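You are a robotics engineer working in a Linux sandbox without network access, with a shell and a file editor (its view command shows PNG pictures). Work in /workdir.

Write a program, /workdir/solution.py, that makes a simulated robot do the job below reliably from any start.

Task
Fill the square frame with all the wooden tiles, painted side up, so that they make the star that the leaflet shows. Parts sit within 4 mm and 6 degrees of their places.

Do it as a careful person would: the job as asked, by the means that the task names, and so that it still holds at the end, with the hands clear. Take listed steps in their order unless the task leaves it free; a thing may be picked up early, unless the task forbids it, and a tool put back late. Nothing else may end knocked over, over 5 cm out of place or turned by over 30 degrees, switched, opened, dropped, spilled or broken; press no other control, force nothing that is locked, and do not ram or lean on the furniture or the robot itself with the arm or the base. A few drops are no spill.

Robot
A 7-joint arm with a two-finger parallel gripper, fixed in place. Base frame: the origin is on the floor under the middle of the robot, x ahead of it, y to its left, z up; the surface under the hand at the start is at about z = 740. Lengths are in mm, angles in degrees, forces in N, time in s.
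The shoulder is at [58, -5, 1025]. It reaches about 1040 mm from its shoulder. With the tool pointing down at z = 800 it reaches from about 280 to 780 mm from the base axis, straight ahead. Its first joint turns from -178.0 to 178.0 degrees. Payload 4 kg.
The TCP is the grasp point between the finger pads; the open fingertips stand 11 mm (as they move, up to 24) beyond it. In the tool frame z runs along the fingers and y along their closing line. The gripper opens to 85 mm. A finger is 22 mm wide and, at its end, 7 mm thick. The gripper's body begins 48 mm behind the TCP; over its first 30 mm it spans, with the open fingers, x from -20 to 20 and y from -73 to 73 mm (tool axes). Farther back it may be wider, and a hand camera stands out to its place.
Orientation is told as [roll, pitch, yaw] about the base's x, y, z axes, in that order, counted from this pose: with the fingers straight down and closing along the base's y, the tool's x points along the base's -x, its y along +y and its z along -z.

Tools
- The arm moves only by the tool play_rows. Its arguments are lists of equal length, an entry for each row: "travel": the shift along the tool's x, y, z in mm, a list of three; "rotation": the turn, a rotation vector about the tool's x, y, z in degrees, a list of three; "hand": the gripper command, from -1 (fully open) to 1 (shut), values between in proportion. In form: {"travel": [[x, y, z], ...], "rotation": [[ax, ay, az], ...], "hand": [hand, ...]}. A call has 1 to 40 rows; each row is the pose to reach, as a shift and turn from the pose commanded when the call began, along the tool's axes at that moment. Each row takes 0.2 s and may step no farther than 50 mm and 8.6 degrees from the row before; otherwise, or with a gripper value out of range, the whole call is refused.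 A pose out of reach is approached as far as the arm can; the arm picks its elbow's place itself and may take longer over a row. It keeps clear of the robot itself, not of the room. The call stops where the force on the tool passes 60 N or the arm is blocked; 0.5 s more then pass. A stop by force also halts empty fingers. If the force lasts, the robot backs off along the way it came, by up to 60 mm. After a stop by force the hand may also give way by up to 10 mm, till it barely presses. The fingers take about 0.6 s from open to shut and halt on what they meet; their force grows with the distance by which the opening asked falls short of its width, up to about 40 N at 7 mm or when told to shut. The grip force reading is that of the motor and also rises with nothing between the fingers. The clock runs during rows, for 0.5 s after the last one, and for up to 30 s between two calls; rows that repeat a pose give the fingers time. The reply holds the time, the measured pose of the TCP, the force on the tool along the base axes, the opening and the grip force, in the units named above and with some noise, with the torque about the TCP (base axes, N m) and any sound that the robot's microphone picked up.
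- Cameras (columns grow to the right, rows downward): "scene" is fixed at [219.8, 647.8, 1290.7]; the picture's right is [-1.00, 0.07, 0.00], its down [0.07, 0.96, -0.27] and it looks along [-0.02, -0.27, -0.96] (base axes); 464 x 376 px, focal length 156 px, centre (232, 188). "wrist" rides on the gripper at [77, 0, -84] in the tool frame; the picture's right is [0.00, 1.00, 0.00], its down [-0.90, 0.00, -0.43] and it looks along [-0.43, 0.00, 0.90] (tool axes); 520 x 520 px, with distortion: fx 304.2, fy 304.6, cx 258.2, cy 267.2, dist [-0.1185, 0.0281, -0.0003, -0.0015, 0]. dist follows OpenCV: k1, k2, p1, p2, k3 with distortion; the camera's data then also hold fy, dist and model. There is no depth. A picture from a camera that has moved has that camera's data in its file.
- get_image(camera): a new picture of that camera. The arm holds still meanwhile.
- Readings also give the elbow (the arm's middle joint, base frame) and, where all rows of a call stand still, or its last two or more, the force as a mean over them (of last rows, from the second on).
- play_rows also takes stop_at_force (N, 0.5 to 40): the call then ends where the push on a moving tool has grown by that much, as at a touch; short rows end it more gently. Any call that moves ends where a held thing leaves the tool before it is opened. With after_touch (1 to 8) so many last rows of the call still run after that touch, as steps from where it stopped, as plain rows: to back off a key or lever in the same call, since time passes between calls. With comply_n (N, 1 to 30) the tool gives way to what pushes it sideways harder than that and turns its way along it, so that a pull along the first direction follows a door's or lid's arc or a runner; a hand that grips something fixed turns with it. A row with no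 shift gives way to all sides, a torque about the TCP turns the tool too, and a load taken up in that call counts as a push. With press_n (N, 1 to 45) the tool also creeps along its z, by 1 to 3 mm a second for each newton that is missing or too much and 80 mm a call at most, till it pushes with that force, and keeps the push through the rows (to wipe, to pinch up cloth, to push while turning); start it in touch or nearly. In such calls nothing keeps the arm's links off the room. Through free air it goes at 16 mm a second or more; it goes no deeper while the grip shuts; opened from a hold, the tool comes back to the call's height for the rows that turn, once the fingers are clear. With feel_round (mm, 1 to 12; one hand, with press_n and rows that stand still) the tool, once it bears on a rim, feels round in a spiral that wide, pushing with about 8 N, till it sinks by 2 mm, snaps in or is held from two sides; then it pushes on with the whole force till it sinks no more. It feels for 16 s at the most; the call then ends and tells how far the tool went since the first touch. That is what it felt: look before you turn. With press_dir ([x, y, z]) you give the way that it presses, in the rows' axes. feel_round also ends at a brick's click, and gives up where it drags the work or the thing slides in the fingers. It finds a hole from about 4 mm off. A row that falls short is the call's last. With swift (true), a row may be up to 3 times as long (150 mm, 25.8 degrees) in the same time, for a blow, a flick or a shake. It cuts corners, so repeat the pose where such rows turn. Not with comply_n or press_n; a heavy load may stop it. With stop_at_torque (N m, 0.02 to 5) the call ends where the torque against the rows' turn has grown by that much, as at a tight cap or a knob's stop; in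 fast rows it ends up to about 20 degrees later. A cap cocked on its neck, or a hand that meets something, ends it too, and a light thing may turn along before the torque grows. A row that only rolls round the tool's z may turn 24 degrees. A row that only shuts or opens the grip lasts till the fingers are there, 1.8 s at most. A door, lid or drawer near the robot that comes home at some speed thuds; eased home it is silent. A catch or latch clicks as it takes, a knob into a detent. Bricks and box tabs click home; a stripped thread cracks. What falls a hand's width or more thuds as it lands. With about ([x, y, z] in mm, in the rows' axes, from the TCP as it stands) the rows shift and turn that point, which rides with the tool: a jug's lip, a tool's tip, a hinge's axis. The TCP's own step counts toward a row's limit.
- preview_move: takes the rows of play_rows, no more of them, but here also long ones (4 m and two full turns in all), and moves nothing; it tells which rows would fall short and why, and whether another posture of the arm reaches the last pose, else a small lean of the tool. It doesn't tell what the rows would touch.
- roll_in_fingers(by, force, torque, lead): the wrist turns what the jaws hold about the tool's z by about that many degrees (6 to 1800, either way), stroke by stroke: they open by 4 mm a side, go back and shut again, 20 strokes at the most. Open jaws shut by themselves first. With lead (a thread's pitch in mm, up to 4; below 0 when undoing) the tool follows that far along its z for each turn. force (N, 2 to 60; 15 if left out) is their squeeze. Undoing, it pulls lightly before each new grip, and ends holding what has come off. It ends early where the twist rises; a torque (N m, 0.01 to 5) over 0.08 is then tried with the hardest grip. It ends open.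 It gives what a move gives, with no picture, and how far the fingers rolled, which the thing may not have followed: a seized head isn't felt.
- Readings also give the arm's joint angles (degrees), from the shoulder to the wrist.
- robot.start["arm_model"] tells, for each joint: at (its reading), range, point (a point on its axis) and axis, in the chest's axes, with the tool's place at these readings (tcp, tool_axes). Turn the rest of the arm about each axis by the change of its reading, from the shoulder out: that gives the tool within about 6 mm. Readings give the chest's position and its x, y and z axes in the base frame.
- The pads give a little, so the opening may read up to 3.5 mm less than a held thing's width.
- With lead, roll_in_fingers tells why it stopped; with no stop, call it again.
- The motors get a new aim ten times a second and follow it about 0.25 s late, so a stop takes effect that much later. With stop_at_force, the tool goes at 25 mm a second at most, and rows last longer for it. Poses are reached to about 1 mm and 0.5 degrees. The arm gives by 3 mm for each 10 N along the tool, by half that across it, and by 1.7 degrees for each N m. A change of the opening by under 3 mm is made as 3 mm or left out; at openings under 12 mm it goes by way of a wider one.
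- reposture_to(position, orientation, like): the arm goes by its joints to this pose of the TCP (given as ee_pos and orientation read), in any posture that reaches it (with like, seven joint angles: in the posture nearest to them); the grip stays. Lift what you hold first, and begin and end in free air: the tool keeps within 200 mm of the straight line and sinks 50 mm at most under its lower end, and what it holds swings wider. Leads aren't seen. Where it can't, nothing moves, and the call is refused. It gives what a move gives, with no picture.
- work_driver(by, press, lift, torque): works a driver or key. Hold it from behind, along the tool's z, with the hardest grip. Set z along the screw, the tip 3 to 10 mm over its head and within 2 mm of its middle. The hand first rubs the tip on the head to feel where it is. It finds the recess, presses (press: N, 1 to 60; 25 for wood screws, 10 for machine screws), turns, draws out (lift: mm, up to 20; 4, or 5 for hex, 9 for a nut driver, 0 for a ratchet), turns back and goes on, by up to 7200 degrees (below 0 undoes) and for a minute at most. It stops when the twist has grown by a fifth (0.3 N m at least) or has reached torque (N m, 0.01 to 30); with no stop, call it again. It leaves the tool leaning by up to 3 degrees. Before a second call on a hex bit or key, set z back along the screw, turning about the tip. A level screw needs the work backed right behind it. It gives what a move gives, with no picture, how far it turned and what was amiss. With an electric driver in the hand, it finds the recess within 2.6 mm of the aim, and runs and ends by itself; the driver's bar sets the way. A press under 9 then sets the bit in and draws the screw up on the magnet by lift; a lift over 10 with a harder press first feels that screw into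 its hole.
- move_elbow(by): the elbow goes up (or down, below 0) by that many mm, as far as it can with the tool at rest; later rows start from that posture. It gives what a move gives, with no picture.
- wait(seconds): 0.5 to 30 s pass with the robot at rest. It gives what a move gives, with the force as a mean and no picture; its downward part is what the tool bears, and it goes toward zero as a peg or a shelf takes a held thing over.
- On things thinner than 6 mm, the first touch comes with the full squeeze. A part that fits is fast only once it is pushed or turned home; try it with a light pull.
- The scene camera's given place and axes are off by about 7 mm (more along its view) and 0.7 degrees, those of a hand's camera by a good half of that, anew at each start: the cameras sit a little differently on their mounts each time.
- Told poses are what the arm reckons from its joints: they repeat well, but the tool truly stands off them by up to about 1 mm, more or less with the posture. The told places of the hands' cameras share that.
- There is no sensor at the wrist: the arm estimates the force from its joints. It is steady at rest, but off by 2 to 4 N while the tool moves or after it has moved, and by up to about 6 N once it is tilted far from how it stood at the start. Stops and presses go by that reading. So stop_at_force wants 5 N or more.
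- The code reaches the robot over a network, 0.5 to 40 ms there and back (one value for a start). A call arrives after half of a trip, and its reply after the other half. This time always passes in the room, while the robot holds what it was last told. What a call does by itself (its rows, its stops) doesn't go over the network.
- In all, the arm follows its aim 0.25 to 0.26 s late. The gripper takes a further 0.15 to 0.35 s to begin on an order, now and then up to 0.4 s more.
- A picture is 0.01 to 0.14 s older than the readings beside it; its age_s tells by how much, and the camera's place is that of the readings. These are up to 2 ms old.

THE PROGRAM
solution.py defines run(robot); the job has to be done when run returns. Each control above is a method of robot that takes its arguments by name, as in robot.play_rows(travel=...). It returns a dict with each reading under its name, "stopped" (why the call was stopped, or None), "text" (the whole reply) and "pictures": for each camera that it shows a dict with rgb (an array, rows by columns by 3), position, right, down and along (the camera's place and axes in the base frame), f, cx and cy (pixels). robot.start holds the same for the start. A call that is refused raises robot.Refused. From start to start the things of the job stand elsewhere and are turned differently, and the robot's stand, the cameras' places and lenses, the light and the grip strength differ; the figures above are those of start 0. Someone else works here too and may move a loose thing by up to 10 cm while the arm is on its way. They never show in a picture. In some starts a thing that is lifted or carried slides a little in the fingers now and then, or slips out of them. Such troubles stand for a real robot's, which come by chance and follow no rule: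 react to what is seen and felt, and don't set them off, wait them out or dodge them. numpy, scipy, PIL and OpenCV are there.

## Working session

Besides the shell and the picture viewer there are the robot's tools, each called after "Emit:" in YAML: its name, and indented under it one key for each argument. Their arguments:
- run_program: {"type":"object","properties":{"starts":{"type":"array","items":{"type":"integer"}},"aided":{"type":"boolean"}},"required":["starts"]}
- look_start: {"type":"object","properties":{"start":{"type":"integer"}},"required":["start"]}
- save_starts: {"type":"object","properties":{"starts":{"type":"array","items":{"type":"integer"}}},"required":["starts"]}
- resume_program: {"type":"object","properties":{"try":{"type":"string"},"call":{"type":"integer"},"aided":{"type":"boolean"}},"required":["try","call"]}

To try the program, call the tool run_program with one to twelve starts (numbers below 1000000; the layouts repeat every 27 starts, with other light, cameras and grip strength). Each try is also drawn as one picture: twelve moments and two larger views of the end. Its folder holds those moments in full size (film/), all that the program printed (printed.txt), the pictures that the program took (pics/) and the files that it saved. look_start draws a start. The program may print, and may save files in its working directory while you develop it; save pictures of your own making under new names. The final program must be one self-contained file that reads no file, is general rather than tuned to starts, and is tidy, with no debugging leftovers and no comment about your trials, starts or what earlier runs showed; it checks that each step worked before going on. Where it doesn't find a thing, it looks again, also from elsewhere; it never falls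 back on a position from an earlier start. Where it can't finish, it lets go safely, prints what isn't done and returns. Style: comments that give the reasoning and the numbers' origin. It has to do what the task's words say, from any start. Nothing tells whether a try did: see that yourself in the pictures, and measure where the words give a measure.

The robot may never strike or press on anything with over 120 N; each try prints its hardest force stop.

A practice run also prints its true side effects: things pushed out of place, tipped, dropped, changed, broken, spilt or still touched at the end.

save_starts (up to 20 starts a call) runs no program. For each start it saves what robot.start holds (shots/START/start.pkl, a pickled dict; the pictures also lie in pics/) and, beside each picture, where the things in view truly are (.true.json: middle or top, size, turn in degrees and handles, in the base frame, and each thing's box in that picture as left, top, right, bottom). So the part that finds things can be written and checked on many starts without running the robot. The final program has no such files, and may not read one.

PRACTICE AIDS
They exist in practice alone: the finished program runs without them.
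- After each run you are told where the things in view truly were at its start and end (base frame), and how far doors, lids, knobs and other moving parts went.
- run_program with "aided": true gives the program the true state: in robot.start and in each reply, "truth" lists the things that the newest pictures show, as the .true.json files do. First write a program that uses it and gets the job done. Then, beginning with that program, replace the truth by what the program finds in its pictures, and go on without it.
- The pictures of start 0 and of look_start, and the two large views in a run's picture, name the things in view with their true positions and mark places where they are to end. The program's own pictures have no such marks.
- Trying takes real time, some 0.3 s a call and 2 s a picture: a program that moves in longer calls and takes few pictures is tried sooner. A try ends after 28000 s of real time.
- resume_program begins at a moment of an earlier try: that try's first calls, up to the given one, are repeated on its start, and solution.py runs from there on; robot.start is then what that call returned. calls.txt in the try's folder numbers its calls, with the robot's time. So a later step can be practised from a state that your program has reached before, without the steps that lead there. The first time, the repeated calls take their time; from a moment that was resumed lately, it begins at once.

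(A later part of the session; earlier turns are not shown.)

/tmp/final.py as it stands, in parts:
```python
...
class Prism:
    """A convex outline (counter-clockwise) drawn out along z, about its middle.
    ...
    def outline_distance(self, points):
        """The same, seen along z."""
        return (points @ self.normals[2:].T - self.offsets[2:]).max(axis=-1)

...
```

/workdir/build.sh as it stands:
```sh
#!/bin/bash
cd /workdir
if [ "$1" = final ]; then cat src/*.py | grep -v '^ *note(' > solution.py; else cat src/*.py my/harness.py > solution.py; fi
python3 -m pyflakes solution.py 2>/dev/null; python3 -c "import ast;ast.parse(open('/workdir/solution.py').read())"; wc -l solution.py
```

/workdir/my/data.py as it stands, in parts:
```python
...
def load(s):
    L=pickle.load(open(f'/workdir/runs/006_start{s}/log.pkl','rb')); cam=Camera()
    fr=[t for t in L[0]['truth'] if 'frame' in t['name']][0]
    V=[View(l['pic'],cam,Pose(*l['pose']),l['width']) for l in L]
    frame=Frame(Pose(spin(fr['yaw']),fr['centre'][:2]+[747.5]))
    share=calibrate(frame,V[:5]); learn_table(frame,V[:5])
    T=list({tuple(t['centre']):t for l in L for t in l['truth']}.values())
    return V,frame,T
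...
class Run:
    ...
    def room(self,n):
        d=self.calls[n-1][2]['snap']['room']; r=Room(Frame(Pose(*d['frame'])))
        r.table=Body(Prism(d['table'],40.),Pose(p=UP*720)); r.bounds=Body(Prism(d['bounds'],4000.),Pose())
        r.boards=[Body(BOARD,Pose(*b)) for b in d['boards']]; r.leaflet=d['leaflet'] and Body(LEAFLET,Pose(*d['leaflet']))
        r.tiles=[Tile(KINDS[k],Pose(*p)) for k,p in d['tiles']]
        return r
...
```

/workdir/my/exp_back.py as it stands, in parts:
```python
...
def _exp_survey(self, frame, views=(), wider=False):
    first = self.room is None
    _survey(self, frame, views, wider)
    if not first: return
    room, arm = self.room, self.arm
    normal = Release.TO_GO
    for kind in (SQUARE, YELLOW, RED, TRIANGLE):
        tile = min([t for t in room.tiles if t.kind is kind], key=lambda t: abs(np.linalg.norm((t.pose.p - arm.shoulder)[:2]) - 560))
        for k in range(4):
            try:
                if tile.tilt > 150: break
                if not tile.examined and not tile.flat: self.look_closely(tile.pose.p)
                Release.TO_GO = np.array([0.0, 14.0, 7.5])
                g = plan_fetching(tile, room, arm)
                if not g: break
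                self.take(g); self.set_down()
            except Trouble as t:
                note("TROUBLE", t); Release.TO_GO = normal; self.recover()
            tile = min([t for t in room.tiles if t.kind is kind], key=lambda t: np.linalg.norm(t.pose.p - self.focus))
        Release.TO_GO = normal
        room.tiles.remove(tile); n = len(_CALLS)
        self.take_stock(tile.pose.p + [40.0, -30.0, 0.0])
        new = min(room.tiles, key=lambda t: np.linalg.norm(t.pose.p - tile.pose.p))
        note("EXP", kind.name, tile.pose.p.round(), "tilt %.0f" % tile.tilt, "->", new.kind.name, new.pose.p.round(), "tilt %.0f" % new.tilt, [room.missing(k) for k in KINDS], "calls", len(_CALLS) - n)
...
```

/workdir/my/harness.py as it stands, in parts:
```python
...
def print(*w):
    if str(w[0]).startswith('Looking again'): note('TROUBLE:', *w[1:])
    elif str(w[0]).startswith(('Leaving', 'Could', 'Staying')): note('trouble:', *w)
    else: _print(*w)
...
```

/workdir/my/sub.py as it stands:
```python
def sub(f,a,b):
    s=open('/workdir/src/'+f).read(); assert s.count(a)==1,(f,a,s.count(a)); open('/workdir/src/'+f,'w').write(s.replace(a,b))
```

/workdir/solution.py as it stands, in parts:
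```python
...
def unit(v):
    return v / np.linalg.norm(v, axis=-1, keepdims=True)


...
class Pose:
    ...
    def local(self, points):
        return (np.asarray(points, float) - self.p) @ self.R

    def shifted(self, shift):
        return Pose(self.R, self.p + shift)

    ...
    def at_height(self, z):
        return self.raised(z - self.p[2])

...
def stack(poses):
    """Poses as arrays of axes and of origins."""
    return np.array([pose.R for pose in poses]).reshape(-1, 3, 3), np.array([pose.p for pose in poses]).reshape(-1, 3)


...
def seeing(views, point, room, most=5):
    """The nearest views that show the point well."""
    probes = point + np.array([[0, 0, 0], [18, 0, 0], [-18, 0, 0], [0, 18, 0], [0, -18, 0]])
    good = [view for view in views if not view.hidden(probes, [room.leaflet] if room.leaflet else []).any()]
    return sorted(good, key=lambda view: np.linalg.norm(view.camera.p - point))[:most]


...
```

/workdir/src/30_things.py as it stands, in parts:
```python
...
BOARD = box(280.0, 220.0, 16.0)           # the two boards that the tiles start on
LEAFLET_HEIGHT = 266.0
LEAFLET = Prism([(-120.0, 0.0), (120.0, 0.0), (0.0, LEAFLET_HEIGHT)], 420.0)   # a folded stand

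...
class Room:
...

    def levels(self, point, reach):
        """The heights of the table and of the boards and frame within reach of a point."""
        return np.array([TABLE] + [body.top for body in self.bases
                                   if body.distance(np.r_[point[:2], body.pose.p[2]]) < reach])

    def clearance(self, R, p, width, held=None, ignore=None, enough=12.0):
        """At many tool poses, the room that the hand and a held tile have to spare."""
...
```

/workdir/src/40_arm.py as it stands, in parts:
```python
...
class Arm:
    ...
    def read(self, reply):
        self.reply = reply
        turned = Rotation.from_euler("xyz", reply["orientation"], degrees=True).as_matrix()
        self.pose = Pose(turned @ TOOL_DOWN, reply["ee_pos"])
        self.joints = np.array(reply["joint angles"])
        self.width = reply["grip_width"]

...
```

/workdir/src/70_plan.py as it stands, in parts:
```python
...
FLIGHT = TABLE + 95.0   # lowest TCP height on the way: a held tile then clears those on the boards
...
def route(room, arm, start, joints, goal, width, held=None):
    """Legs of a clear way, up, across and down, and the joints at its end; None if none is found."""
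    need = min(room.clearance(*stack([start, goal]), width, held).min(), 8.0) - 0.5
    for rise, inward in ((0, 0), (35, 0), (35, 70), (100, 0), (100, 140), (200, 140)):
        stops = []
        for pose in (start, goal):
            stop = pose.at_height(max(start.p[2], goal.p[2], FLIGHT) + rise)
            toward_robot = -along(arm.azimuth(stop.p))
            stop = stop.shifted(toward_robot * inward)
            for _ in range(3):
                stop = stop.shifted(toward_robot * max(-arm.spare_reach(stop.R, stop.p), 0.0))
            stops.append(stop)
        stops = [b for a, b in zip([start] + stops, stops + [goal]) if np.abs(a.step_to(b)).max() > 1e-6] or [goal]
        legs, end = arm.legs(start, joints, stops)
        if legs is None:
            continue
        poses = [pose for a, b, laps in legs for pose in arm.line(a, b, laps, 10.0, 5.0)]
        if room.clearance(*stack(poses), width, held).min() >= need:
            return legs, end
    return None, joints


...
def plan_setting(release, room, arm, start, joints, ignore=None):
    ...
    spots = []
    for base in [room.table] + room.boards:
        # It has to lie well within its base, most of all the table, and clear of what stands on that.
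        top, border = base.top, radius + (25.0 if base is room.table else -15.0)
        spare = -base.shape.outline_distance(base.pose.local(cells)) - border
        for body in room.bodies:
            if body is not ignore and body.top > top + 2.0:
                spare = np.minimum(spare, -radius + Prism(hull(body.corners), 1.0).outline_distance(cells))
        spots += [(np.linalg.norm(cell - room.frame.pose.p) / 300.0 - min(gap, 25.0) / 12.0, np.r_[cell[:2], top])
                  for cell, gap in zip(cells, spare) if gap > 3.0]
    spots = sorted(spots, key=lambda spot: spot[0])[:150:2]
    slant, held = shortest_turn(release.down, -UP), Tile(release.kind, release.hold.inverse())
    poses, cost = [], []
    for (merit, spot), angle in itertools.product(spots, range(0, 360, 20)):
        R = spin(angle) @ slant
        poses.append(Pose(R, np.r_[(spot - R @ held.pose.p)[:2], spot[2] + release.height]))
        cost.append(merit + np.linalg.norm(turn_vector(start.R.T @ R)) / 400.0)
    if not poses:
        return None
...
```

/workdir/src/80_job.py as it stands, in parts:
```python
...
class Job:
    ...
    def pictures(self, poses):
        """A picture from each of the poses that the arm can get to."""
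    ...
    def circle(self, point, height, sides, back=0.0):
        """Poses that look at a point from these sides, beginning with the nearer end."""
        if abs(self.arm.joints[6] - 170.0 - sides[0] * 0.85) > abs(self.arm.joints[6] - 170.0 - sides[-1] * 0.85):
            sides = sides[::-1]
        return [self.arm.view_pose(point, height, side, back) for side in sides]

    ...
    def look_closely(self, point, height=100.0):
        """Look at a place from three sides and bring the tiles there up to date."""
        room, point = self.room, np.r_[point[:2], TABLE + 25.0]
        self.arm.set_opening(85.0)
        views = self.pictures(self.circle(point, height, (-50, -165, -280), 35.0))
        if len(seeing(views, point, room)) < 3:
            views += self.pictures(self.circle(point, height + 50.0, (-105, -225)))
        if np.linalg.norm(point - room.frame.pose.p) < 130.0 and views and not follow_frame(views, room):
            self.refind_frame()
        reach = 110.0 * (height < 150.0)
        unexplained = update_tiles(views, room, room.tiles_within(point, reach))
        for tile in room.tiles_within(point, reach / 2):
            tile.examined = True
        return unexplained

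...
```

```bash
cd /workdir && grep -v "frame share\|board?\|width" runs/033_start520/log.txt | awk '{gsub(/\[/,"",$1)} $1+0>=33 && $1+0<=112' | cut -c1-140 | head -40; cat > /tmp/g3.py <<'E'
exec(open('/workdir/my/data.py').read())
import re,os
out=[]
for d in sorted(glob.glob('/workdir/runs/02[234]*')+glob.glob('/workdir/runs/03[0-3]*')+glob.glob('/workdir/runs/019*')):
    L=open(d+'/log.txt').read().split('\n'); C=None
    for i,l in enumerate(L):
        if 'slipped' in l:
            n=int(l[1:].split()[0]); C=C or pickle.load(open(d+'/calls.pkl','rb'))[1]
            take=[x for x in L[:i] if '] take' in x][-1]; kind=take.split('take ')[1].split(' [')[0]
            nxt=[x for x in L[i:] if 'tile? '+kind in x and 'share 0.0' not in x][:1]
            moves=[c[2] for c in C[:n] if c[2].get('ee_pos')]
            p=np.array(moves[-1]['ee_pos']); 
            snap=[c[2]['snap'] for c in C[:n] if 'snap' in c[2]][-1]; T=Prism(snap['room']['table'],1.)
            q=np.array(re.findall(r'\[([^\]]*)\]',nxt[0])[-1].split(),float) if nxt else p*np.nan
            out.append((np.linalg.norm((q-p)[:2]),d[14:],kind[:5],p.round(),'edge %.0f'%-T.outline_distance(p),q.round(), nxt and nxt[0].split()[-1]))
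print(len(out),np.nanpercentile([o[0] for o in out],[50,75,90,100]))
for o in sorted(out,key=lambda o:-np.nan_to_num(o[0],nan=999))[:14]: print('%.0f'%o[0],*o[1:])
print(sorted(int(o[4][5:]) for o in out)); print(sorted(int(o[3][2]-740) for o in out))
r=Run('033_start524'); print(r.room(r.pics[-1]).table.shape.outline)
for k in range(255,263): c=r.calls[k-1]; print(k,c[0],len(c[1].get('travel',[])),c[2].get('t'),c[2].get('ee_pos'),c[2].get('grip_width'),c[2].get('stopped'))
E
python3 /tmp/g3.py
```

```text
35 95] follow green 0.95 0.84 [-0.23 -0.97 0. 0. -0. -0.05]
41 104] held 0.91 0.91 [ 0.28 0.22 0.02 0. 0. -0.02] [-0.37 0.13 0.86 -0.01 1.04 0.09]
41 104] set down [709. -53. 770.] fall 58 cost 2.8 [ 0.77 -0. 0.64]
48 118] unwind [ -6.3 51.5 20.5 112.9 -123.7 50.6 -30.3]
52 136] fetch: cost 0.2, of it release 0.3, fall 5 46.0 [ 0.04 0.01 -1. ] [-0.82 0. 0.57]
52 136] take green square [727.1 -46.5 764.3] tilt 123 cost -0.2 [ 0.04 0.01 -1. ] 63.0
54 141] follow green 0.26 0.15 [ 0.17 -2.35 -0.01 0.02 0.06 4.05]
54 141] TROUBLE the green square is not where it was
56 146] fetch: cost 0.4, of it release 0.3, fall 5 46.0 [ 0.04 0.01 -1. ] [-0.82 0. 0.57]
56 146] take green square [727.1 -46.5 764.3] tilt 123 cost 0.0 [ 0.04 0.01 -1. ] 63.0
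58 151] follow green 0.35 0.09 [ 0.38 -2.12 -0.01 0.06 0.07 4.72]
58 151] TROUBLE the green square is not where it was
60 155] fetch: cost 0.5, of it release 0.3, fall 3 46.0 [ 0.14 0.05 -0.99] [-0.89 0. 0.45]
60 155] take green square [727.1 -46.5 764.3] tilt 123 cost 0.1 [ 0.14 0.05 -0.99] 63.0
62 161] follow green 0.45 0.07 [-2.39 -1.27 -0.06 -0.06 0.22 -0.02]
62 161] TROUBLE the green square is not where it was
89 202] leaflet? 2.06 [520. 614. 740.] 36.7
89 202] tile? green square [698. -16. 762.] 4 share 0.82 area 1385 [717.9 -51. 748. ] 180
89 202] EXP green square [727. -47. 764.] tilt 123 -> green square [718. -51. 748.] tilt 180 [0, 0, 0, 0] calls 25
95 225] tile? yellow diamond [175. 551. 762.] 3 share 0.93 area 1902 [177.8 553.6 766.5] 0
95 225] EXP yellow diamond [178. 553. 767.] tilt 0 -> yellow diamond [178. 554. 766.] tilt 0 [0, 0, 0, 0] calls 6
101 243] tile? red diamond [572. 263. 762.] 3 share 0.97 area 1864 [573.5 268.4 769.5] 0
101 243] EXP red diamond [573. 269. 770.] tilt 0 -> red diamond [574. 268. 769.] tilt 0 [0, 0, 0, 0] calls 6
101 243] fetch: cost 8.9, of it release 4.6, fall 54 46.0 [ 0.07 0.74 -0.67] [-0.98 0. 0.21]
101 243] take white triangle [633. 198.3 764. ] tilt 0 cost 4.3 [ 0.07 0.74 -0.67] 63.0
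103 250] follow white 0.87 0.60 [ 0.11 -0.89 0. 0. -0. -0.15]
109 259] held 0.71 0.69 [-0.28 -0.37 -0.01 -0. -0. 0.04] [ -4.98 0.11 0.03 0.07 -16. -0.11]
109 259] set down [293. 352. 780.] fall 54 cost 4.4 [-0.98 0. 0.21]
109 259] TROUBLE no clear way to [293. 352. 810.]
111 261] held 0.69 0.66 [ 0.07 0.11 -0.01 -0. -0. 0.2 ] [ -5.45 -0.08 1.42 0.03 -15.53 -0. ]
111 261] set down [307. 360. 769.] fall 0 cost 0.2 [0.74 0. 0.67]
52 [ 36.85  68.5   82.8  291.74]
nan 033_start524 green [567. 189. 835.] edge 91 [nan nan nan] []
292 033_start520 white [438. 285. 836.] edge 113 [671. 461. 755.] 83
132 032_start221 green [497. 341. 841.] edge 250 [593. 431. 748.] 180
97 033_start520 white [510. 272. 765.] edge 154 [606. 283. 762.] 26
94 023_start304 green [402. 391. 835.] edge 166 [314. 424. 759.] 19
84 033_start522 white [103. 526. 836.] edge 145 [167. 580. 764.] 0
83 031_start474 red d [622.  43. 835.] edge 119 [692.  -2. 757.] 90
83 022_start224 green [372. 362. 835.] edge 174 [450. 333. 756.] 0
82 033_start522 green [292. 441. 835.] edge 221 [312. 520. 769.] 165
81 033_start221 red d [130. 652. 841.] edge 205 [ 70. 706. 770.] 0
79 024_start318 red d [505. -28. 840.] edge 151 [471. -99. 770.] 0
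71 024_start317 green [471. 284. 836.] edge 135 [511. 224. 764.] 0
70 023_start224 yello [571. 211. 835.] edge 204 [614. 155. 766.] 0
69 033_start523 green [566. 368. 835.] edge 214 [615. 320. 785.] 45
[46, 61, 62, 72, 80, 87, 91, 104, 113, 116, 119, 130, 135, 137, 145, 148, 151, 154, 159, 165, 166, 168, 173, 174, 177, 179, 181, 187, 189, 192, 194, 195, 204, 204, 205, 205, 212, 214, 220, 221, 229, 229, 230, 238, 239, 247, 248, 250, 258, 264, 267, 288]
[25, 40, 47, 53, 61, 63, 64, 65, 65, 66, 68, 68, 70, 71, 79, 80, 80, 81, 88, 89, 90, 94, 94, 94, 94, 95, 95, 95, 95, 95, 95, 95, 95, 95, 95, 95, 95, 95, 95, 95, 95, 96, 96, 96, 96, 96, 100, 100, 100, 101, 101, 101]
[[1183.21  432.02]
 [1183.21  448.02]
 [ 607.21 1160.02]
 [ 431.21 1336.02]
 [ 359.21 1336.02]
 [-160.79  824.02]
 [-160.79  800.02]
 [ 455.21  168.02]
 [ 687.21  -47.98]
 [ 703.21  -47.98]]
255 play_rows 1 546.2 [638.2, 55.2, 825.7] 63.4 None
256 play_rows 13 549.4 [638.0, 55.5, 771.2] 63.4 None
257 play_rows 1 551.0 [638.1, 55.4, 771.5] 46.4 None
258 play_rows 5 552.5 [638.0, 55.3, 791.7] 46.4 None
259 play_rows 2 553.5 [637.3, 54.9, 812.0] 46.4 None
260 play_rows 17 555.2 [566.3, 188.5, 834.6] 8.0 stopped in row 7: the held thing left the tool; the commanded pose is now the measured one
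261 wait 0 556.2 [566.7, 188.6, 835.0] 0.0 None
262 play_rows 10 558.8 [566.1, 188.4, 875.0] 0.0 None
```

```bash
cd /workdir && python3 - <<'E'
exec(open('/workdir/my/sub.py').read())
sub('80_job.py', '''                self.look_closely(tile.pose.p)
                tile.examined = True
                return
''', '''                # A look at one tile must not undo those at its neighbours, or they would take turns for ever.
                examined = [other for other in tiles if other.examined or other is tile]
                self.look_closely(tile.pose.p)
                for other in examined:
                    other.examined = True
                return
''')
sub('80_job.py', '''        if len(seeing(views, point, room)) < 3:
            views += self.pictures(self.circle(point, height + 50.0, (-105, -225)))
''', '''        # Next to the leaflet or a wall it takes views from higher up, and then from farther in.
        inward = unit(room.frame.pose.p - point) * [120.0, 120.0, 0.0]
        for aim, rise, sides in ((point, 50.0, (-105, -225)), (point + inward, 100.0, (-50, -165, -280))):
            if len(seeing(views, point, room)) < 3:
                views += self.pictures(self.circle(aim, height + rise, sides))
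''')
sub('30_things.py', '''    def levels(self, point, reach):
''', '''    def off_edges(self, point):
        """The shift that brings a point to EDGE_MARGIN inside the table's edges."""
        shape = self.table.shape
        over = shape.normals[2:] @ self.table.pose.local(point) - shape.offsets[2:] + EDGE_MARGIN
        return -self.table.pose.R @ shape.normals[2 + over.argmax()] * max(over.max(), 0.0)

    def levels(self, point, reach):
''')
sub('30_things.py', '''LEAFLET_HEIGHT = 266.0
''', '''EDGE_MARGIN = 140.0                       # a tile that falls may tumble on by some three lengths
LEAFLET_HEIGHT = 266.0
''')
sub('70_plan.py', '''    """Legs of a clear way, up, across and down, and the joints at its end; None if none is found."""
    need = min(room.clearance(*stack([start, goal]), width, held).min(), 8.0) - 0.5
    for rise, inward in ((0, 0), (35, 0), (35, 70), (100, 0), (100, 140), (200, 140)):
        stops = []
        for pose in (start, goal):
            stop = pose.at_height(max(start.p[2], goal.p[2], FLIGHT) + rise)
''', '''    """Legs of a clear way, up, across and down, and the joints at its end; None if none is found.
    With a tile in the hand it keeps away from the table's edges if it can."""
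    need = min(room.clearance(*stack([start, goal]), width, held).min(), 8.0) - 0.5
    ways = [(0, 0, 1), (20, 0, 1)] * bool(held)
    for rise, inward, wary in ways + [(0, 0, 0), (35, 0, 0), (35, 70, 0), (100, 0, 0), (100, 140, 0), (200, 140, 0)]:
        stops = []
        for pose in (start, goal):
            stop = pose.at_height(max(start.p[2], goal.p[2], FLIGHT) + rise).shifted(wary * room.off_edges(pose.p))
''')
sub('70_plan.py', '''        spots += [(np.linalg.norm(cell - room.frame.pose.p) / 300.0 - min(gap, 25.0) / 12.0, np.r_[cell[:2], top])
                  for cell, gap in zip(cells, spare) if gap > 3.0]
''', '''        spots += [(np.linalg.norm(cell - room.frame.pose.p) / 300.0 + np.linalg.norm(room.off_edges(cell)) / 40.0
                   - min(gap, 25.0) / 12.0, np.r_[cell[:2], top]) for cell, gap in zip(cells, spare) if gap > 3.0]
''')
E
awk 'length>120' src/*.py; sed -n '/^def find_table/,/^def /p' src/60_find.py; cat src/*.py my/exp_back.py my/harness.py > solution.py
```

```text
    note("tile?", kind.name, seed.round(), len(views), "share %.2f area %.0f" % (share, area), tile.pose.p.round(1), round(tile.tilt))
    note("held %.2f %.2f" % (share, slid_share), *[np.r_[(d := start.step_to(t.pose))[:3] @ axes, d[3:] @ axes].round(2) for t in (tile, slid)])
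            note("fetch: cost %.1f, of it release %.1f, fall %.0f" % (costs[i], release.cost, release.fall), grasp.width, grasp.pose.R[:, 2].round(2), release.down.round(2))
        note("take", tile.kind.name, tile.pose.p.round(1), "tilt %.0f cost %.1f" % (tile.tilt, grasp.cost), grasp.pose.R[:, 2].round(2), grasp.opening)
            note("lay", kind.name, "least %.1f lift %.1f" % (least, lift), "err", stops[-1].step_to(arm.pose).round(2), entered, "high %.1f" % high, arm.reply["contact_force"])
def find_table(frame, views):
    """The part of the table top that has been seen, as a slab."""
    plan = Plan(frame.pose.p, 800.0, 8.0, TABLE)
    table = plan.draw(views, [table_pixels(view, 0.06) for view in views])[0]   # strict, as the walls are grey too
    table = cv2.morphologyEx(np.uint8(table > 0.5), cv2.MORPH_OPEN, np.ones((3, 3)))
    labels = cv2.connectedComponents(table)[1]
    near = labels[(np.linalg.norm(plan.points - frame.pose.p, axis=2) < 300.0) & (table > 0)]
    sizes = np.bincount(near)
    points = plan.points[np.isin(labels, np.flatnonzero(sizes > 0.1 * sizes.max()))]
    return Body(Prism(hull(points), 40.0), Pose(p=UP * (TABLE - 20.0)))
```

Emit:
run_program:
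  starts: [523,524,520,525,526,527]

```text
start 523: the program ran to its end; ended at 1263 s after 629 calls; force stops 0; side effects: none; picture: runs/034_start523/film.png
truly, at the start (base frame, mm): square tile frame middle [494.0, 465.0, 748.0], turned -45.0 degrees; square tile middle [99.0, 631.0, 762.0], turned 171.0 degrees; square tile middle [399.0, 607.0, 764.0], turned 147.0 degrees; square tile middle [652.0, 109.0, 764.0], turned -78.0 degrees; square tile middle [708.0, 339.0, 764.0], turned 131.0 degrees; triangle tile middle [333.0, 472.0, 756.0], turned -15.0 degrees; triangle tile middle [318.0, 719.0, 764.0], turned -65.0 degrees; triangle tile middle [670.0, 232.0, 764.0], turned 36.0 degrees; triangle tile middle [784.0, 203.0, 764.0], turned 35.0 degrees; diamond tile middle [153.0, 572.0, 756.0], turned 141.0 degrees; diamond tile middle [243.0, 757.0, 766.0], turned -42.0 degrees; diamond tile middle [476.0, 272.0, 756.0], turned -75.0 degrees; diamond tile middle [730.0, 162.0, 766.0], turned -56.0 degrees; diamond tile middle [184.0, 706.0, 769.0], turned 116.0 degrees; diamond tile middle [332.0, 580.0, 769.0], turned -46.0 degrees; diamond tile middle [616.0, 191.0, 769.0], turned -48.0 degrees
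truly, at the end (base frame, mm): square tile frame middle [494.0, 465.0, 748.0], turned -45.0 degrees; square tile middle [494.0, 546.0, 755.0], turned 135.0 degrees; square tile middle [494.0, 384.0, 755.0], turned 135.0 degrees; square tile middle [413.0, 465.0, 755.0], turned -135.0 degrees; square tile middle [574.0, 465.0, 755.0], turned 135.0 degrees; triangle tile middle [449.0, 420.0, 755.0], turned -135.0 degrees; triangle tile middle [539.0, 420.0, 755.0], turned -45.0 degrees; triangle tile middle [540.0, 510.0, 755.0], turned 45.0 degrees; triangle tile middle [448.0, 510.0, 755.0], turned 135.0 degrees; diamond tile middle [534.0, 481.0, 758.0], turned -180.0 degrees; diamond tile middle [477.0, 506.0, 758.0], turned -89.0 degrees; diamond tile middle [453.0, 448.0, 758.0], turned 180.0 degrees; diamond tile middle [510.0, 424.0, 758.0], turned -89.0 degrees; diamond tile middle [510.0, 506.0, 761.0], turned 45.0 degrees; diamond tile middle [477.0, 424.0, 761.0], turned 45.0 degrees; diamond tile middle [453.0, 481.0, 761.0], turned -45.0 degrees
The star is complete.
t 1262.9 cpu 122 troubles 4 [135 318] the tile has slipped out|[329 666] no free spot for the white triangle|[354 712] the tile has slipped out|[562 1126] the tile has slipped out

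start 524: the program ran to its end; ended at 7877 s after 3676 calls; force stops 0; side effects: none; picture: runs/034_start524/film.png
truly, at the start (base frame, mm): square tile frame middle [423.0, 536.0, 748.0], turned -45.0 degrees; square tile middle [32.0, 712.0, 764.0], turned 149.0 degrees; square tile middle [301.0, 707.0, 764.0], turned 142.0 degrees; square tile middle [617.0, 140.0, 764.0], turned 2.0 degrees; square tile middle [598.0, 443.0, 764.0], turned -152.0 degrees; triangle tile middle [242.0, 551.0, 761.0], turned -119.0 degrees; triangle tile middle [166.0, 695.0, 764.0], turned 51.0 degrees; triangle tile middle [589.0, 306.0, 764.0], turned 44.0 degrees; triangle tile middle [733.0, 279.0, 764.0], turned -75.0 degrees; diamond tile middle [125.0, 642.0, 766.0], turned -43.0 degrees; diamond tile middle [148.0, 822.0, 766.0], turned 129.0 degrees; diamond tile middle [397.0, 326.0, 750.0], turned -56.0 degrees; diamond tile middle [658.0, 245.0, 766.0], turned -48.0 degrees; diamond tile middle [96.0, 756.0, 769.0], turned -42.0 degrees; diamond tile middle [289.0, 597.0, 756.0], turned -126.0 degrees; diamond tile middle [541.0, 258.0, 769.0], turned -41.0 degrees
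truly, at the end (base frame, mm): 
Stopped: the tile has slipped out
Not laid: green square, green square, white triangle, white triangle, white triangle, white triangle, yellow diamond, yellow diamond, yellow diamond, yellow diamond, red diamond, red diamond, red diamond, red diamond
t 7877.1 cpu 1584 troubles 20 [33 94] TROUBLE the arm did not get there: out of reach|[110 277] TROUBLE the fingers did not close on the white triangle as they should|[125 313] TROUBLE the fingers did not close on the white triangle as they should|[138 334] TROUBLE the white triangle is not where it was|[153 377] TROUBLE the fingers did not close on the white triangle as they should|[609 1362] the tile has slipped out|[729 162

start 520: the program ran to its end; ended at 3435 s after 1826 calls; force stops 0; side effects: none; picture: runs/034_start520/film.png
truly, at the start (base frame, mm): square tile frame middle [456.0, 434.0, 748.0], turned -51.0 degrees; square tile middle [111.0, 616.0, 764.0], turned -45.0 degrees; square tile middle [380.0, 593.0, 764.0], turned -167.0 degrees; square tile middle [638.0, 81.0, 764.0], turned -52.0 degrees; square tile middle [669.0, 302.0, 764.0], turned -29.0 degrees; triangle tile middle [240.0, 475.0, 764.0], turned 64.0 degrees; triangle tile middle [307.0, 686.0, 764.0], turned -68.0 degrees; triangle tile middle [630.0, 195.0, 764.0], turned 39.0 degrees; triangle tile middle [801.0, 171.0, 764.0], turned -68.0 degrees; diamond tile middle [179.0, 554.0, 766.0], turned -48.0 degrees; diamond tile middle [235.0, 768.0, 762.0], turned -17.0 degrees; diamond tile middle [479.0, 201.0, 765.0], turned 6.0 degrees; diamond tile middle [718.0, 100.0, 766.0], turned 120.0 degrees; diamond tile middle [161.0, 670.0, 769.0], turned -47.0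 degrees; diamond tile middle [296.0, 545.0, 769.0], turned -47.0 degrees; diamond tile middle [578.0, 151.0, 769.0], turned -45.0 degrees
truly, at the end (base frame, mm): 
Not laid: green square, white triangle, yellow diamond, yellow diamond, yellow diamond, yellow diamond, red diamond, red diamond, red diamond, red diamond
t 3435.1 cpu 231 troubles 8 [88 227] TROUBLE the tile has slipped out|[285 626] the tile has slipped out|[311 679] the tile has slipped out|[539 1087] the tile has slipped out|[1033 1996] the tile has slipped out|[1305 2495] the tile has slipped out|[1322 2526] the tile has slipped out|[1386 2647] the tile has slipped out

start 525: the program ran to its end; ended at 1127 s after 538 calls; force stops 0; side effects: none; picture: runs/034_start525/film.png
truly, at the start (base frame, mm): square tile frame middle [458.0, 430.0, 748.0], turned -45.0 degrees; square tile middle [121.0, 635.0, 764.0], turned -52.0 degrees; square tile middle [351.0, 589.0, 764.0], turned -43.0 degrees; square tile middle [636.0, 16.0, 757.0], turned -108.0 degrees; square tile middle [641.0, 310.0, 764.0], turned -145.0 degrees; triangle tile middle [236.0, 491.0, 764.0], turned 45.0 degrees; triangle tile middle [291.0, 659.0, 764.0], turned -120.0 degrees; triangle tile middle [624.0, 200.0, 764.0], turned 44.0 degrees; triangle tile middle [797.0, 186.0, 764.0], turned 118.0 degrees; diamond tile middle [180.0, 565.0, 766.0], turned -55.0 degrees; diamond tile middle [219.0, 762.0, 766.0], turned -92.0 degrees; diamond tile middle [579.0, 368.0, 766.0], turned -99.0 degrees; diamond tile middle [718.0, 83.0, 763.0], turned -44.0 degrees; diamond tile middle [177.0, 682.0, 769.0], turned -54.0 degrees; diamond tile middle [295.0, 542.0, 769.0], turned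 -54.0 degrees; diamond tile middle [582.0, 114.0, 769.0], turned 117.0 degrees
truly, at the end (base frame, mm): square tile frame middle [458.0, 430.0, 748.0], turned -45.0 degrees; square tile middle [458.0, 511.0, 755.0], turned -45.0 degrees; square tile middle [377.0, 430.0, 755.0], turned -45.0 degrees; square tile middle [539.0, 430.0, 755.0], turned 135.0 degrees; square tile middle [458.0, 349.0, 755.0], turned -135.0 degrees; triangle tile middle [503.0, 385.0, 755.0], turned -45.0 degrees; triangle tile middle [413.0, 385.0, 755.0], turned -135.0 degrees; triangle tile middle [503.0, 476.0, 755.0], turned 45.0 degrees; triangle tile middle [413.0, 475.0, 755.0], turned 135.0 degrees; diamond tile middle [498.0, 446.0, 758.0], turned -180.0 degrees; diamond tile middle [418.0, 413.0, 758.0], turned 0.0 degrees; diamond tile middle [441.0, 470.0, 758.0], turned -90.0 degrees; diamond tile middle [475.0, 390.0, 758.0], turned -90.0 degrees; diamond tile middle [441.0, 390.0, 761.0], turned -135.0 degrees; diamond tile middle [498.0, 413.0, 761.0], turned -44.0 degrees; diamond tile middle [475.0, 470.0, 761.0], turned 45.0 degrees
The star is complete.
t 1126.8 cpu 112 troubles 6 [104 234] TROUBLE the fingers did not close on the white triangle as they should|[119 269] TROUBLE the fingers did not close on the white triangle as they should|[134 307] TROUBLE the fingers did not close on the white triangle as they should|[223 478] the arm did not get there: out of reach|[287 618] the tile has slipped out|[372 794] the tile has slipped out

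start 526: the program ran to its end; ended at 1226 s after 592 calls; force stops 0; side effects: none; picture: runs/034_start526/film.png
truly, at the start (base frame, mm): square tile frame middle [301.0, 496.0, 748.0], turned -45.0 degrees; square tile middle [-72.0, 727.0, 759.0], turned -87.0 degrees; square tile middle [231.0, 648.0, 764.0], turned 90.0 degrees; square tile middle [477.0, 151.0, 764.0], turned -56.0 degrees; square tile middle [478.0, 425.0, 764.0], turned 87.0 degrees; triangle tile middle [72.0, 551.0, 764.0], turned 174.0 degrees; triangle tile middle [138.0, 757.0, 764.0], turned -9.0 degrees; triangle tile middle [477.0, 265.0, 764.0], turned 36.0 degrees; triangle tile middle [639.0, 219.0, 764.0], turned -20.0 degrees; diamond tile middle [11.0, 608.0, 766.0], turned -114.0 degrees; diamond tile middle [54.0, 829.0, 764.0], turned 97.0 degrees; diamond tile middle [346.0, 296.0, 766.0], turned -146.0 degrees; diamond tile middle [556.0, 203.0, 766.0], turned 111.0 degrees; diamond tile middle [30.0, 734.0, 769.0], turned -53.0 degrees; diamond tile middle [151.0, 596.0, 769.0], turned -53.0 degrees; diamond tile middle [422.0, 225.0, 769.0], turned -49.0 degrees
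truly, at the end (base frame, mm): square tile frame middle [301.0, 496.0, 748.0], turned -45.0 degrees; square tile middle [301.0, 416.0, 755.0], turned -45.0 degrees; square tile middle [220.0, 496.0, 755.0], turned 45.0 degrees; square tile middle [381.0, 496.0, 755.0], turned -45.0 degrees; square tile middle [301.0, 577.0, 755.0], turned -135.0 degrees; triangle tile middle [256.0, 541.0, 755.0], turned 135.0 degrees; triangle tile middle [347.0, 451.0, 755.0], turned -45.0 degrees; triangle tile middle [347.0, 541.0, 755.0], turned 45.0 degrees; triangle tile middle [256.0, 451.0, 755.0], turned -135.0 degrees; diamond tile middle [285.0, 537.0, 758.0], turned -90.0 degrees; diamond tile middle [318.0, 456.0, 758.0], turned 90.0 degrees; diamond tile middle [342.0, 513.0, 758.0], turned -180.0 degrees; diamond tile middle [261.0, 479.0, 758.0], turned 0.0 degrees; diamond tile middle [318.0, 537.0, 763.0], turned -135.0 degrees; diamond tile middle [285.0, 456.0, 761.0], turned 45.0 degrees; diamond tile middle [260.0, 513.0, 761.0], turned -45.0 degrees
The star is complete.
t 1226.4 cpu 116 troubles 0

start 527: the program ran to its end; ended at 2602 s after 1316 calls; force stops 0; side effects: none; picture: runs/034_start527/film.png
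truly, at the start (base frame, mm): square tile frame middle [352.0, 395.0, 748.0], turned -45.0 degrees; square tile middle [10.0, 592.0, 764.0], turned -55.0 degrees; square tile middle [229.0, 569.0, 764.0], turned 73.0 degrees; square tile middle [544.0, -7.0, 762.0], turned -13.0 degrees; square tile middle [492.0, 317.0, 764.0], turned -86.0 degrees; triangle tile middle [142.0, 363.0, 756.0], turned -82.0 degrees; triangle tile middle [155.0, 597.0, 764.0], turned 117.0 degrees; triangle tile middle [516.0, 163.0, 764.0], turned 48.0 degrees; triangle tile middle [633.0, 158.0, 764.0], turned 47.0 degrees; diamond tile middle [29.0, 482.0, 762.0], turned 166.0 degrees; diamond tile middle [137.0, 694.0, 766.0], turned -93.0 degrees; diamond tile middle [349.0, 179.0, 766.0], turned -37.0 degrees; diamond tile middle [589.0, 107.0, 766.0], turned -44.0 degrees; diamond tile middle [68.0, 636.0, 769.0], turned -57.0 degrees; diamond tile middle [199.0, 456.0, 769.0], turned 94.0 degrees; diamond tile middle [463.0, 73.0, 769.0], turned -120.0 degrees
truly, at the end (base frame, mm): square tile frame middle [349.0, 390.0, 748.0], turned -43.0 degrees; square tile middle [429.0, 392.0, 755.0], turned -43.0 degrees; square tile middle [346.0, 471.0, 755.0], turned 47.0 degrees; square tile middle [353.0, 310.0, 755.0], turned -43.0 degrees; square tile middle [269.0, 387.0, 755.0], turned -134.0 degrees; triangle tile middle [396.0, 347.0, 755.0], turned -43.0 degrees; triangle tile middle [302.0, 433.0, 755.0], turned 137.0 degrees; triangle tile middle [393.0, 436.0, 755.0], turned 47.0 degrees; triangle tile middle [305.0, 344.0, 755.0], turned -133.0 degrees; diamond tile middle [389.0, 408.0, 758.0], turned -178.0 degrees; diamond tile middle [332.0, 430.0,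 758.0], turned -86.0 degrees; diamond tile middle [310.0, 372.0, 758.0], turned 2.0 degrees; diamond tile middle [368.0, 351.0, 758.0], turned -89.0 degrees; diamond tile middle [308.0, 405.0, 761.0], turned 137.0 degrees; diamond tile middle [334.0, 349.0, 761.0], turned 47.0 degrees; diamond tile middle [365.0, 431.0, 761.0], turned -132.0 degrees
The star is complete.
t 2601.5 cpu 203 troubles 14 [146 342] TROUBLE the fingers did not close on the white triangle as they should|[161 374] TROUBLE the fingers did not close on the white triangle as they should|[220 484] the tile has slipped out|[296 637] the tile has slipped out|[573 1176] the tile has slipped out|[624 1275] the tile has slipped out|[671 1373] the arm did not get there: out of reach|[746 1534] the fingers did not close on the y
```

```bash
cd /workdir && ./build.sh dev; cat > my/k.sh <<'E'
#!/bin/bash
# key lines of a run between two calls
grep -v "frame share\|board?\|width\|follow\|leaflet?\|held\|^ cost\|fetch:\|share 0.00" runs/$1*/log.txt | sed 's/err.*\] \(True\|False\)/\1/; s/  */ /g' | awk -v a=$2 -v b=$3 '{n=substr($1,2)+0} n>=a && n<=b' | cut -c1-125
E
chmod +x my/k.sh; my/k.sh 034_start520 225 720 | head -70
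```

```text
2162 solution.py
[228 512] take white triangle [241.7 479.8 764. ] tilt 0 cost 0.0 [ 0. -0. -1.] 49.526911934581186
[240 537] lay white triangle least 1.6 lift 0.4 True high 1.3 [-0.5, 1.3, 3.1]
[244 542] take white triangle [308.1 681. 764. ] tilt 0 cost 0.6 [ 0.1 0.04 -0.99] 49.526911934581186
[255 565] lay white triangle least 1.7 lift 0.4 True high 0.5 [1.3, 0.4, 1.1]
[259 570] take white triangle [802. 166.5 764. ] tilt 0 cost 1.2 [ 0.19 0.08 -0.98] 49.526911934581186
[270 592] lay white triangle least 1.7 lift 1.6 True high 2.0 [0.6, 0.7, 2.3]
[274 596] take white triangle [301.1 359.8 748. ] tilt 180 cost 2.1 [ 0.24 0.33 -0.91] 49.526911934581186
[283 620] set down [632. 305. 802.] fall 45 cost 8.9 [-0.91 0. 0.41]
[285 626] TROUBLE: the tile has slipped out
[294 644] tile? white triangle [510. 311. 762.] 3 share 0.94 area 804 [508.8 315.8 755.1] 155
[300 655] take white triangle [508.8 315.9 755.3] tilt 155 cost 0.8 [-0.16 -0.39 -0.91] 49.526911934581186
[309 675] set down [656. 271. 797.] fall 45 cost 8.9 [-0.8 0. 0.6]
[311 679] TROUBLE: the tile has slipped out
[324 703] tile? white triangle [594. 448. 762.] 3 share 0.79 area 772 [596.6 456.3 748. ] 180
[330 715] take green square [534.6 425.6 755.6] tilt 0 cost 0.9 [-0. 0. -1.] 63.0
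[338 729] set down [644. 286. 787.] fall 0 cost 0.0 [-0. 0. 1.]
[350 752] take green square [648.2 290.5 764. ] tilt 0 cost 0.0 [-0. 0. -1.] 63.0
[361 775] lay green square least 1.7 lift 0.4 True high 1.0 [-0.4, 0.8, 2.8]
[365 779] take white triangle [509. 477.7 755.6] tilt 0 cost 0.0 [-0. -0. -1.] 49.526911934581186
[373 793] set down [644. 286. 789.] fall 0 cost 0.0 [-0. 0. 1.]
[385 815] take white triangle [647.1 289.8 764. ] tilt 0 cost 0.0 [ 0. 0. -1.] 49.526911934581186
[397 840] lay white triangle least 1.6 lift 0.4 True high 0.1 [1.3, 0.7, -0.4]
[401 845] take white triangle [508.6 477.9 755.6] tilt 0 cost 0.0 [-0. -0. -1.] 49.526911934581186
[409 855] set down [644. 286. 789.] fall 0 cost 0.0 [-0. 0. 1.]
[421 877] take white triangle [647. 290.2 764. ] tilt 0 cost 0.0 [ 0. -0. -1.] 49.526911934581186
[433 902] lay white triangle least 1.7 lift 0.4 True high 0.7 [0.3, -0.2, 0.9]
[437 908] take white triangle [508.2 477.7 755.5] tilt 0 cost 0.0 [-0. -0. -1.] 49.526911934581186
[445 920] set down [643. 286. 789.] fall 0 cost 0.0 [-0. 0. 1.]
[457 942] take white triangle [647.1 289.6 764. ] tilt 0 cost 0.0 [ 0. -0. -1.] 49.526911934581186
[469 967] lay white triangle least 1.7 lift 0.4 True high 0.3 [1.1, 0.6, 0.1]
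[473 971] take white triangle [508.9 477.9 755.6] tilt 0 cost 0.0 [-0. -0. -1.] 49.526911934581186
[481 983] set down [643. 288. 789.] fall 0 cost 0.0 [-0. -0. 1.]
[493 1004] take white triangle [647.1 290.5 764. ] tilt 0 cost 0.0 [ 0. -0. -1.] 49.526911934581186
[505 1030] lay white triangle least 1.7 lift 0.4 True high 0.7 [-0.6, 2.8, -0.3]
[509 1034] take white triangle [508.4 477.5 755.5] tilt 0 cost 0.0 [-0. 0. -1.] 49.526911934581186
[517 1046] set down [644. 286. 789.] fall 0 cost 0.0 [-0. 0. 1.]
[529 1068] take white triangle [647.1 290. 764. ] tilt 0 cost 0.0 [ 0. -0. -1.] 49.526911934581186
[539 1087] TROUBLE: the tile has slipped out
[547 1102] tile? white triangle [628. 317. 762.] 3 share 0.98 area 853 [627.2 316.3 764. ] 0
[547 1102] take white triangle [627.2 316.3 764. ] tilt 0 cost 0.0 [ 0. -0. -1.] 49.526911934581186
[559 1128] lay white triangle least 1.7 lift 0.4 True high 0.5 [1.0, 0.8, 0.8]
[569 1144] take green square [534.7 425.7 755.6] tilt 0 cost 0.9 [-0. -0. -1.] 63.0
[577 1158] set down [643. 287. 787.] fall 0 cost 0.0 [-0. -0. 1.]
[589 1181] take green square [647.3 289.8 764. ] tilt 0 cost 0.0 [-0. -0. -1.] 63.0
[601 1207] lay green square least 1.6 lift 0.4 True high 0.6 [0.3, -0.1, -0.4]
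[605 1211] take white triangle [508.7 477.8 755.7] tilt 0 cost 0.0 [-0. -0. -1.] 49.526911934581186
[614 1227] set down [644. 285. 789.] fall 0 cost 0.0 [-0. 0. 1.]
[626 1250] take white triangle [647.8 289.3 764. ] tilt 0 cost 0.0 [ 0. -0. -1.] 49.526911934581186
[638 1274] lay white triangle least 1.7 lift 0.4 True high 0.7 [-0.6, 1.4, 2.3]
[642 1279] take green square [535.1 426.4 755.6] tilt 0 cost 1.0 [-0. -0. -1.] 63.0
[651 1296] set down [645. 294. 787.] fall 0 cost 0.0 [0. 0. 1.]
[663 1317] take green square [647.4 289.9 764. ] tilt 0 cost 0.0 [-0. -0. -1.] 63.0
[675 1342] lay green square least 1.7 lift 0.4 True high 0.5 [1.2, 1.5, 0.3]
[679 1346] take green square [534.9 425.7 755.5] tilt 0 cost 1.0 [-0. -0. -1.] 63.0
[687 1360] set down [643. 287. 787.] fall 0 cost 0.0 [-0. 0. 1.]
[699 1384] take green square [647.1 289.9 764. ] tilt 0 cost 0.0 [ 0. 0. -1.] 63.0
[711 1409] lay green square least 1.7 lift 0.4 True high 0.6 [1.1, 1.8, 0.1]
[715 1414] take green square [535.6 427.3 755.7] tilt 0 cost 0.8 [-0. -0. -1.] 63.0
```

```bash
cd /workdir && my/k.sh 034_start524 100 760 | head -60
```

```text
[104 262] tile? red diamond [540. 266. 762.] 3 share 0.95 area 1876 [541.3 258.4 769.5] 0
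[104 262] EXP red diamond [541. 258. 770.] tilt 0 -> red diamond [541. 258. 770.] tilt 0 [0, 0, 0, 0] calls 6
[104 262] take white triangle [239.9 546.8 760.8] tilt 25 cost 0.7 [ 0.54 -0.23 -0.81] 49.526911934581186
[110 277] TROUBLE the fingers did not close on the white triangle as they should
[118 292] tile? white triangle [252. 541. 762.] 3 share 0.97 area 922 [248.1 542.5 755.8] 39
[118 292] take white triangle [248.1 542.5 755.8] tilt 39 cost 7.6 [ 0.48 0.65 -0.59] 82.05382386916237
[125 313] TROUBLE the fingers did not close on the white triangle as they should
[128 319] trouble: Leaving out a view: the arm did not get there: out of reach
[129 321] trouble: Leaving out a view: the arm did not get there: out of reach
[130 321] trouble: Leaving out a view: the arm did not get there: out of reach
[131 322] trouble: Leaving out a view: the arm did not get there: out of reach
[132 323] trouble: Leaving out a view: the arm did not get there: out of reach
[133 324] trouble: Leaving out a view: the arm did not get there: out of reach
[134 324] trouble: Leaving out a view: the arm did not get there: out of reach
[135 325] trouble: Leaving out a view: the arm did not get there: out of reach
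[135 325] take white triangle [250.5 544.2 755.8] tilt 39 cost 8.1 [ 0.47 0.65 -0.59] 82.05382386916237
[138 334] TROUBLE the white triangle is not where it was
[141 340] unwind [ 41.6 57.5 -57.2 72.4 -132.8 -74.2 52.6]
[147 361] tile? white triangle [264. 546. 762.] 3 share 0.96 area 816 [260.6 548.8 754. ] 27
[147 361] take white triangle [260.6 548.8 754. ] tilt 27 cost 4.2 [ 0.41 0.46 -0.79] 82.05382386916237
[153 377] TROUBLE the fingers did not close on the white triangle as they should
[155 381] unwind [ 44.3 62.7 -63.5 118.3 113.7 70.9 26.6]
[164 403] tile? red diamond [299. 610. 762.] 3 share 0.90 area 2013 [296. 609.7 757.2] 93
[164 403] tile? white triangle [270. 563. 762.] 3 share 0.96 area 773 [274.5 556.3 748. ] 0
[164 403] tile? white triangle [334. 522. 762.] 3 share 0.63 area 441 [336.9 527. 748. ] 180
[170 415] tile? white triangle [347. 495. 762.] 3 share 0.38 area 858 [331.3 503.4 754.7] 81
[170 415] tile? white triangle [316. 527. 762.] 3 share 0.65 area 579 [334.8 529. 748. ] 180
[170 415] tile? white triangle [476. 640. 762.] 3 share 0.58 area 280 [469.2 654.8 746.2] 168
[170 415] tile? white triangle [403. 658. 762.] 3 share 0.67 area 316 [453.3 665.6 748.6] 175
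[176 429] tile? white triangle [360. 464. 762.] 3 share 0.36 area 403 [388.6 461. 747.3] 178
[176 429] tile? white triangle [322. 515. 762.] 3 share 0.25 area 742 [302.7 534.4 752.8] 58
[176 429] tile? white triangle [383. 471. 762.] 3 share 0.19 area 751 [369.8 451.4 754.6] 58
[176 429] tile? white triangle [358. 495. 762.] 3 share 0.20 area 380 [379. 473.5 748. ] 180
[182 441] tile? white triangle [359. 466. 762.] 2 share 0.20 area 554 [365.4 473.2 748.9] 116
[182 441] tile? white triangle [311. 526. 762.] 3 share 0.28 area 902 [289.5 548.1 753. ] 62
[182 441] tile? white triangle [348. 507. 762.] 3 share 0.10 area 768 [326.8 509.7 748. ] 0
[188 454] tile? white triangle [490. 635. 762.] 3 share 0.57 area 438 [497.2 616.7 749.3] 171
[194 465] tile? white triangle [495. 623. 762.] 2 share 0.64 area 392 [510. 601.4 748. ] 180
[194 465] tile? white triangle [292. 543. 762.] 2 share 0.95 area 826 [274.7 556.2 748. ] 0
[194 465] tile? white triangle [310. 533. 762.] 2 share 0.29 area 872 [291.7 549.4 759.8] 51
[194 465] tile? white triangle [474. 638. 762.] 3 share 0.53 area 418 [483.7 634.6 748. ] 180
[194 465] tile? white triangle [341. 523. 762.] 2 share 0.22 area 913 [317.9 520.5 756.3] 52
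[214 498] tile? white triangle [324. 501. 762.] 3 share 0.37 area 612 [347.1 515.2 755.5] 180
[214 498] tile? white triangle [352. 474. 762.] 3 share 0.58 area 583 [373.7 479.7 748. ] 180
[214 498] tile? white triangle [308. 526. 762.] 2 share 0.33 area 1003 [319.8 515.7 758.7] 81
[214 498] tile? white triangle [371. 453. 762.] 4 share 0.63 area 497 [386.5 463.7 748. ] 180
[214 498] tile? white triangle [371. 485. 762.] 3 share 0.57 area 631 [378.5 473.6 748. ] 180
[214 498] tile? white triangle [511. 596. 762.] 3 share 0.57 area 198 [508.2 605.3 749.4] 145
[214 498] tile? white triangle [495. 618. 762.] 3 share 0.53 area 223 [487.8 628. 751. ] 142
[214 498] tile? white triangle [526. 579. 762.] 3 share 0.61 area 359 [534. 563.4 756.7] 140
[214 498] tile? white triangle [279. 555. 762.] 3 share 0.94 area 1069 [274.7 556.2 748. ] 0
[214 498] tile? white triangle [390. 435. 762.] 5 share 0.62 area 498 [396.1 451.6 748. ] 180
[214 498] tile? white triangle [343. 521. 762.] 4 share 0.61 area 580 [345. 515.8 748. ] 180
[214 498] tile? white triangle [468. 651. 762.] 5 share 0.56 area 296 [469.5 647.4 753.8] 144
[214 498] tile? white triangle [401. 457. 762.] 5 share 0.62 area 520 [395.2 452.7 748. ] 180
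[214 498] tile? white triangle [563. 533. 762.] 4 share 0.61 area 245 [554.8 537.2 755.6] 134
[220 524] tile? white triangle [359. 465. 762.] 3 share 0.63 area 439 [387.1 463.4 748. ] 180
[220 524] tile? white triangle [315. 522. 762.] 3 share 0.32 area 827 [291.2 548.3 753.8] 67
[220 524] tile? white triangle [381. 472. 762.] 3 share 0.63 area 441 [385.8 465. 748. ] 180
[220 524] tile? white triangle [356. 496. 762.] 3 share 0.62 area 423 [375.6 477.9 748. ] 180
```

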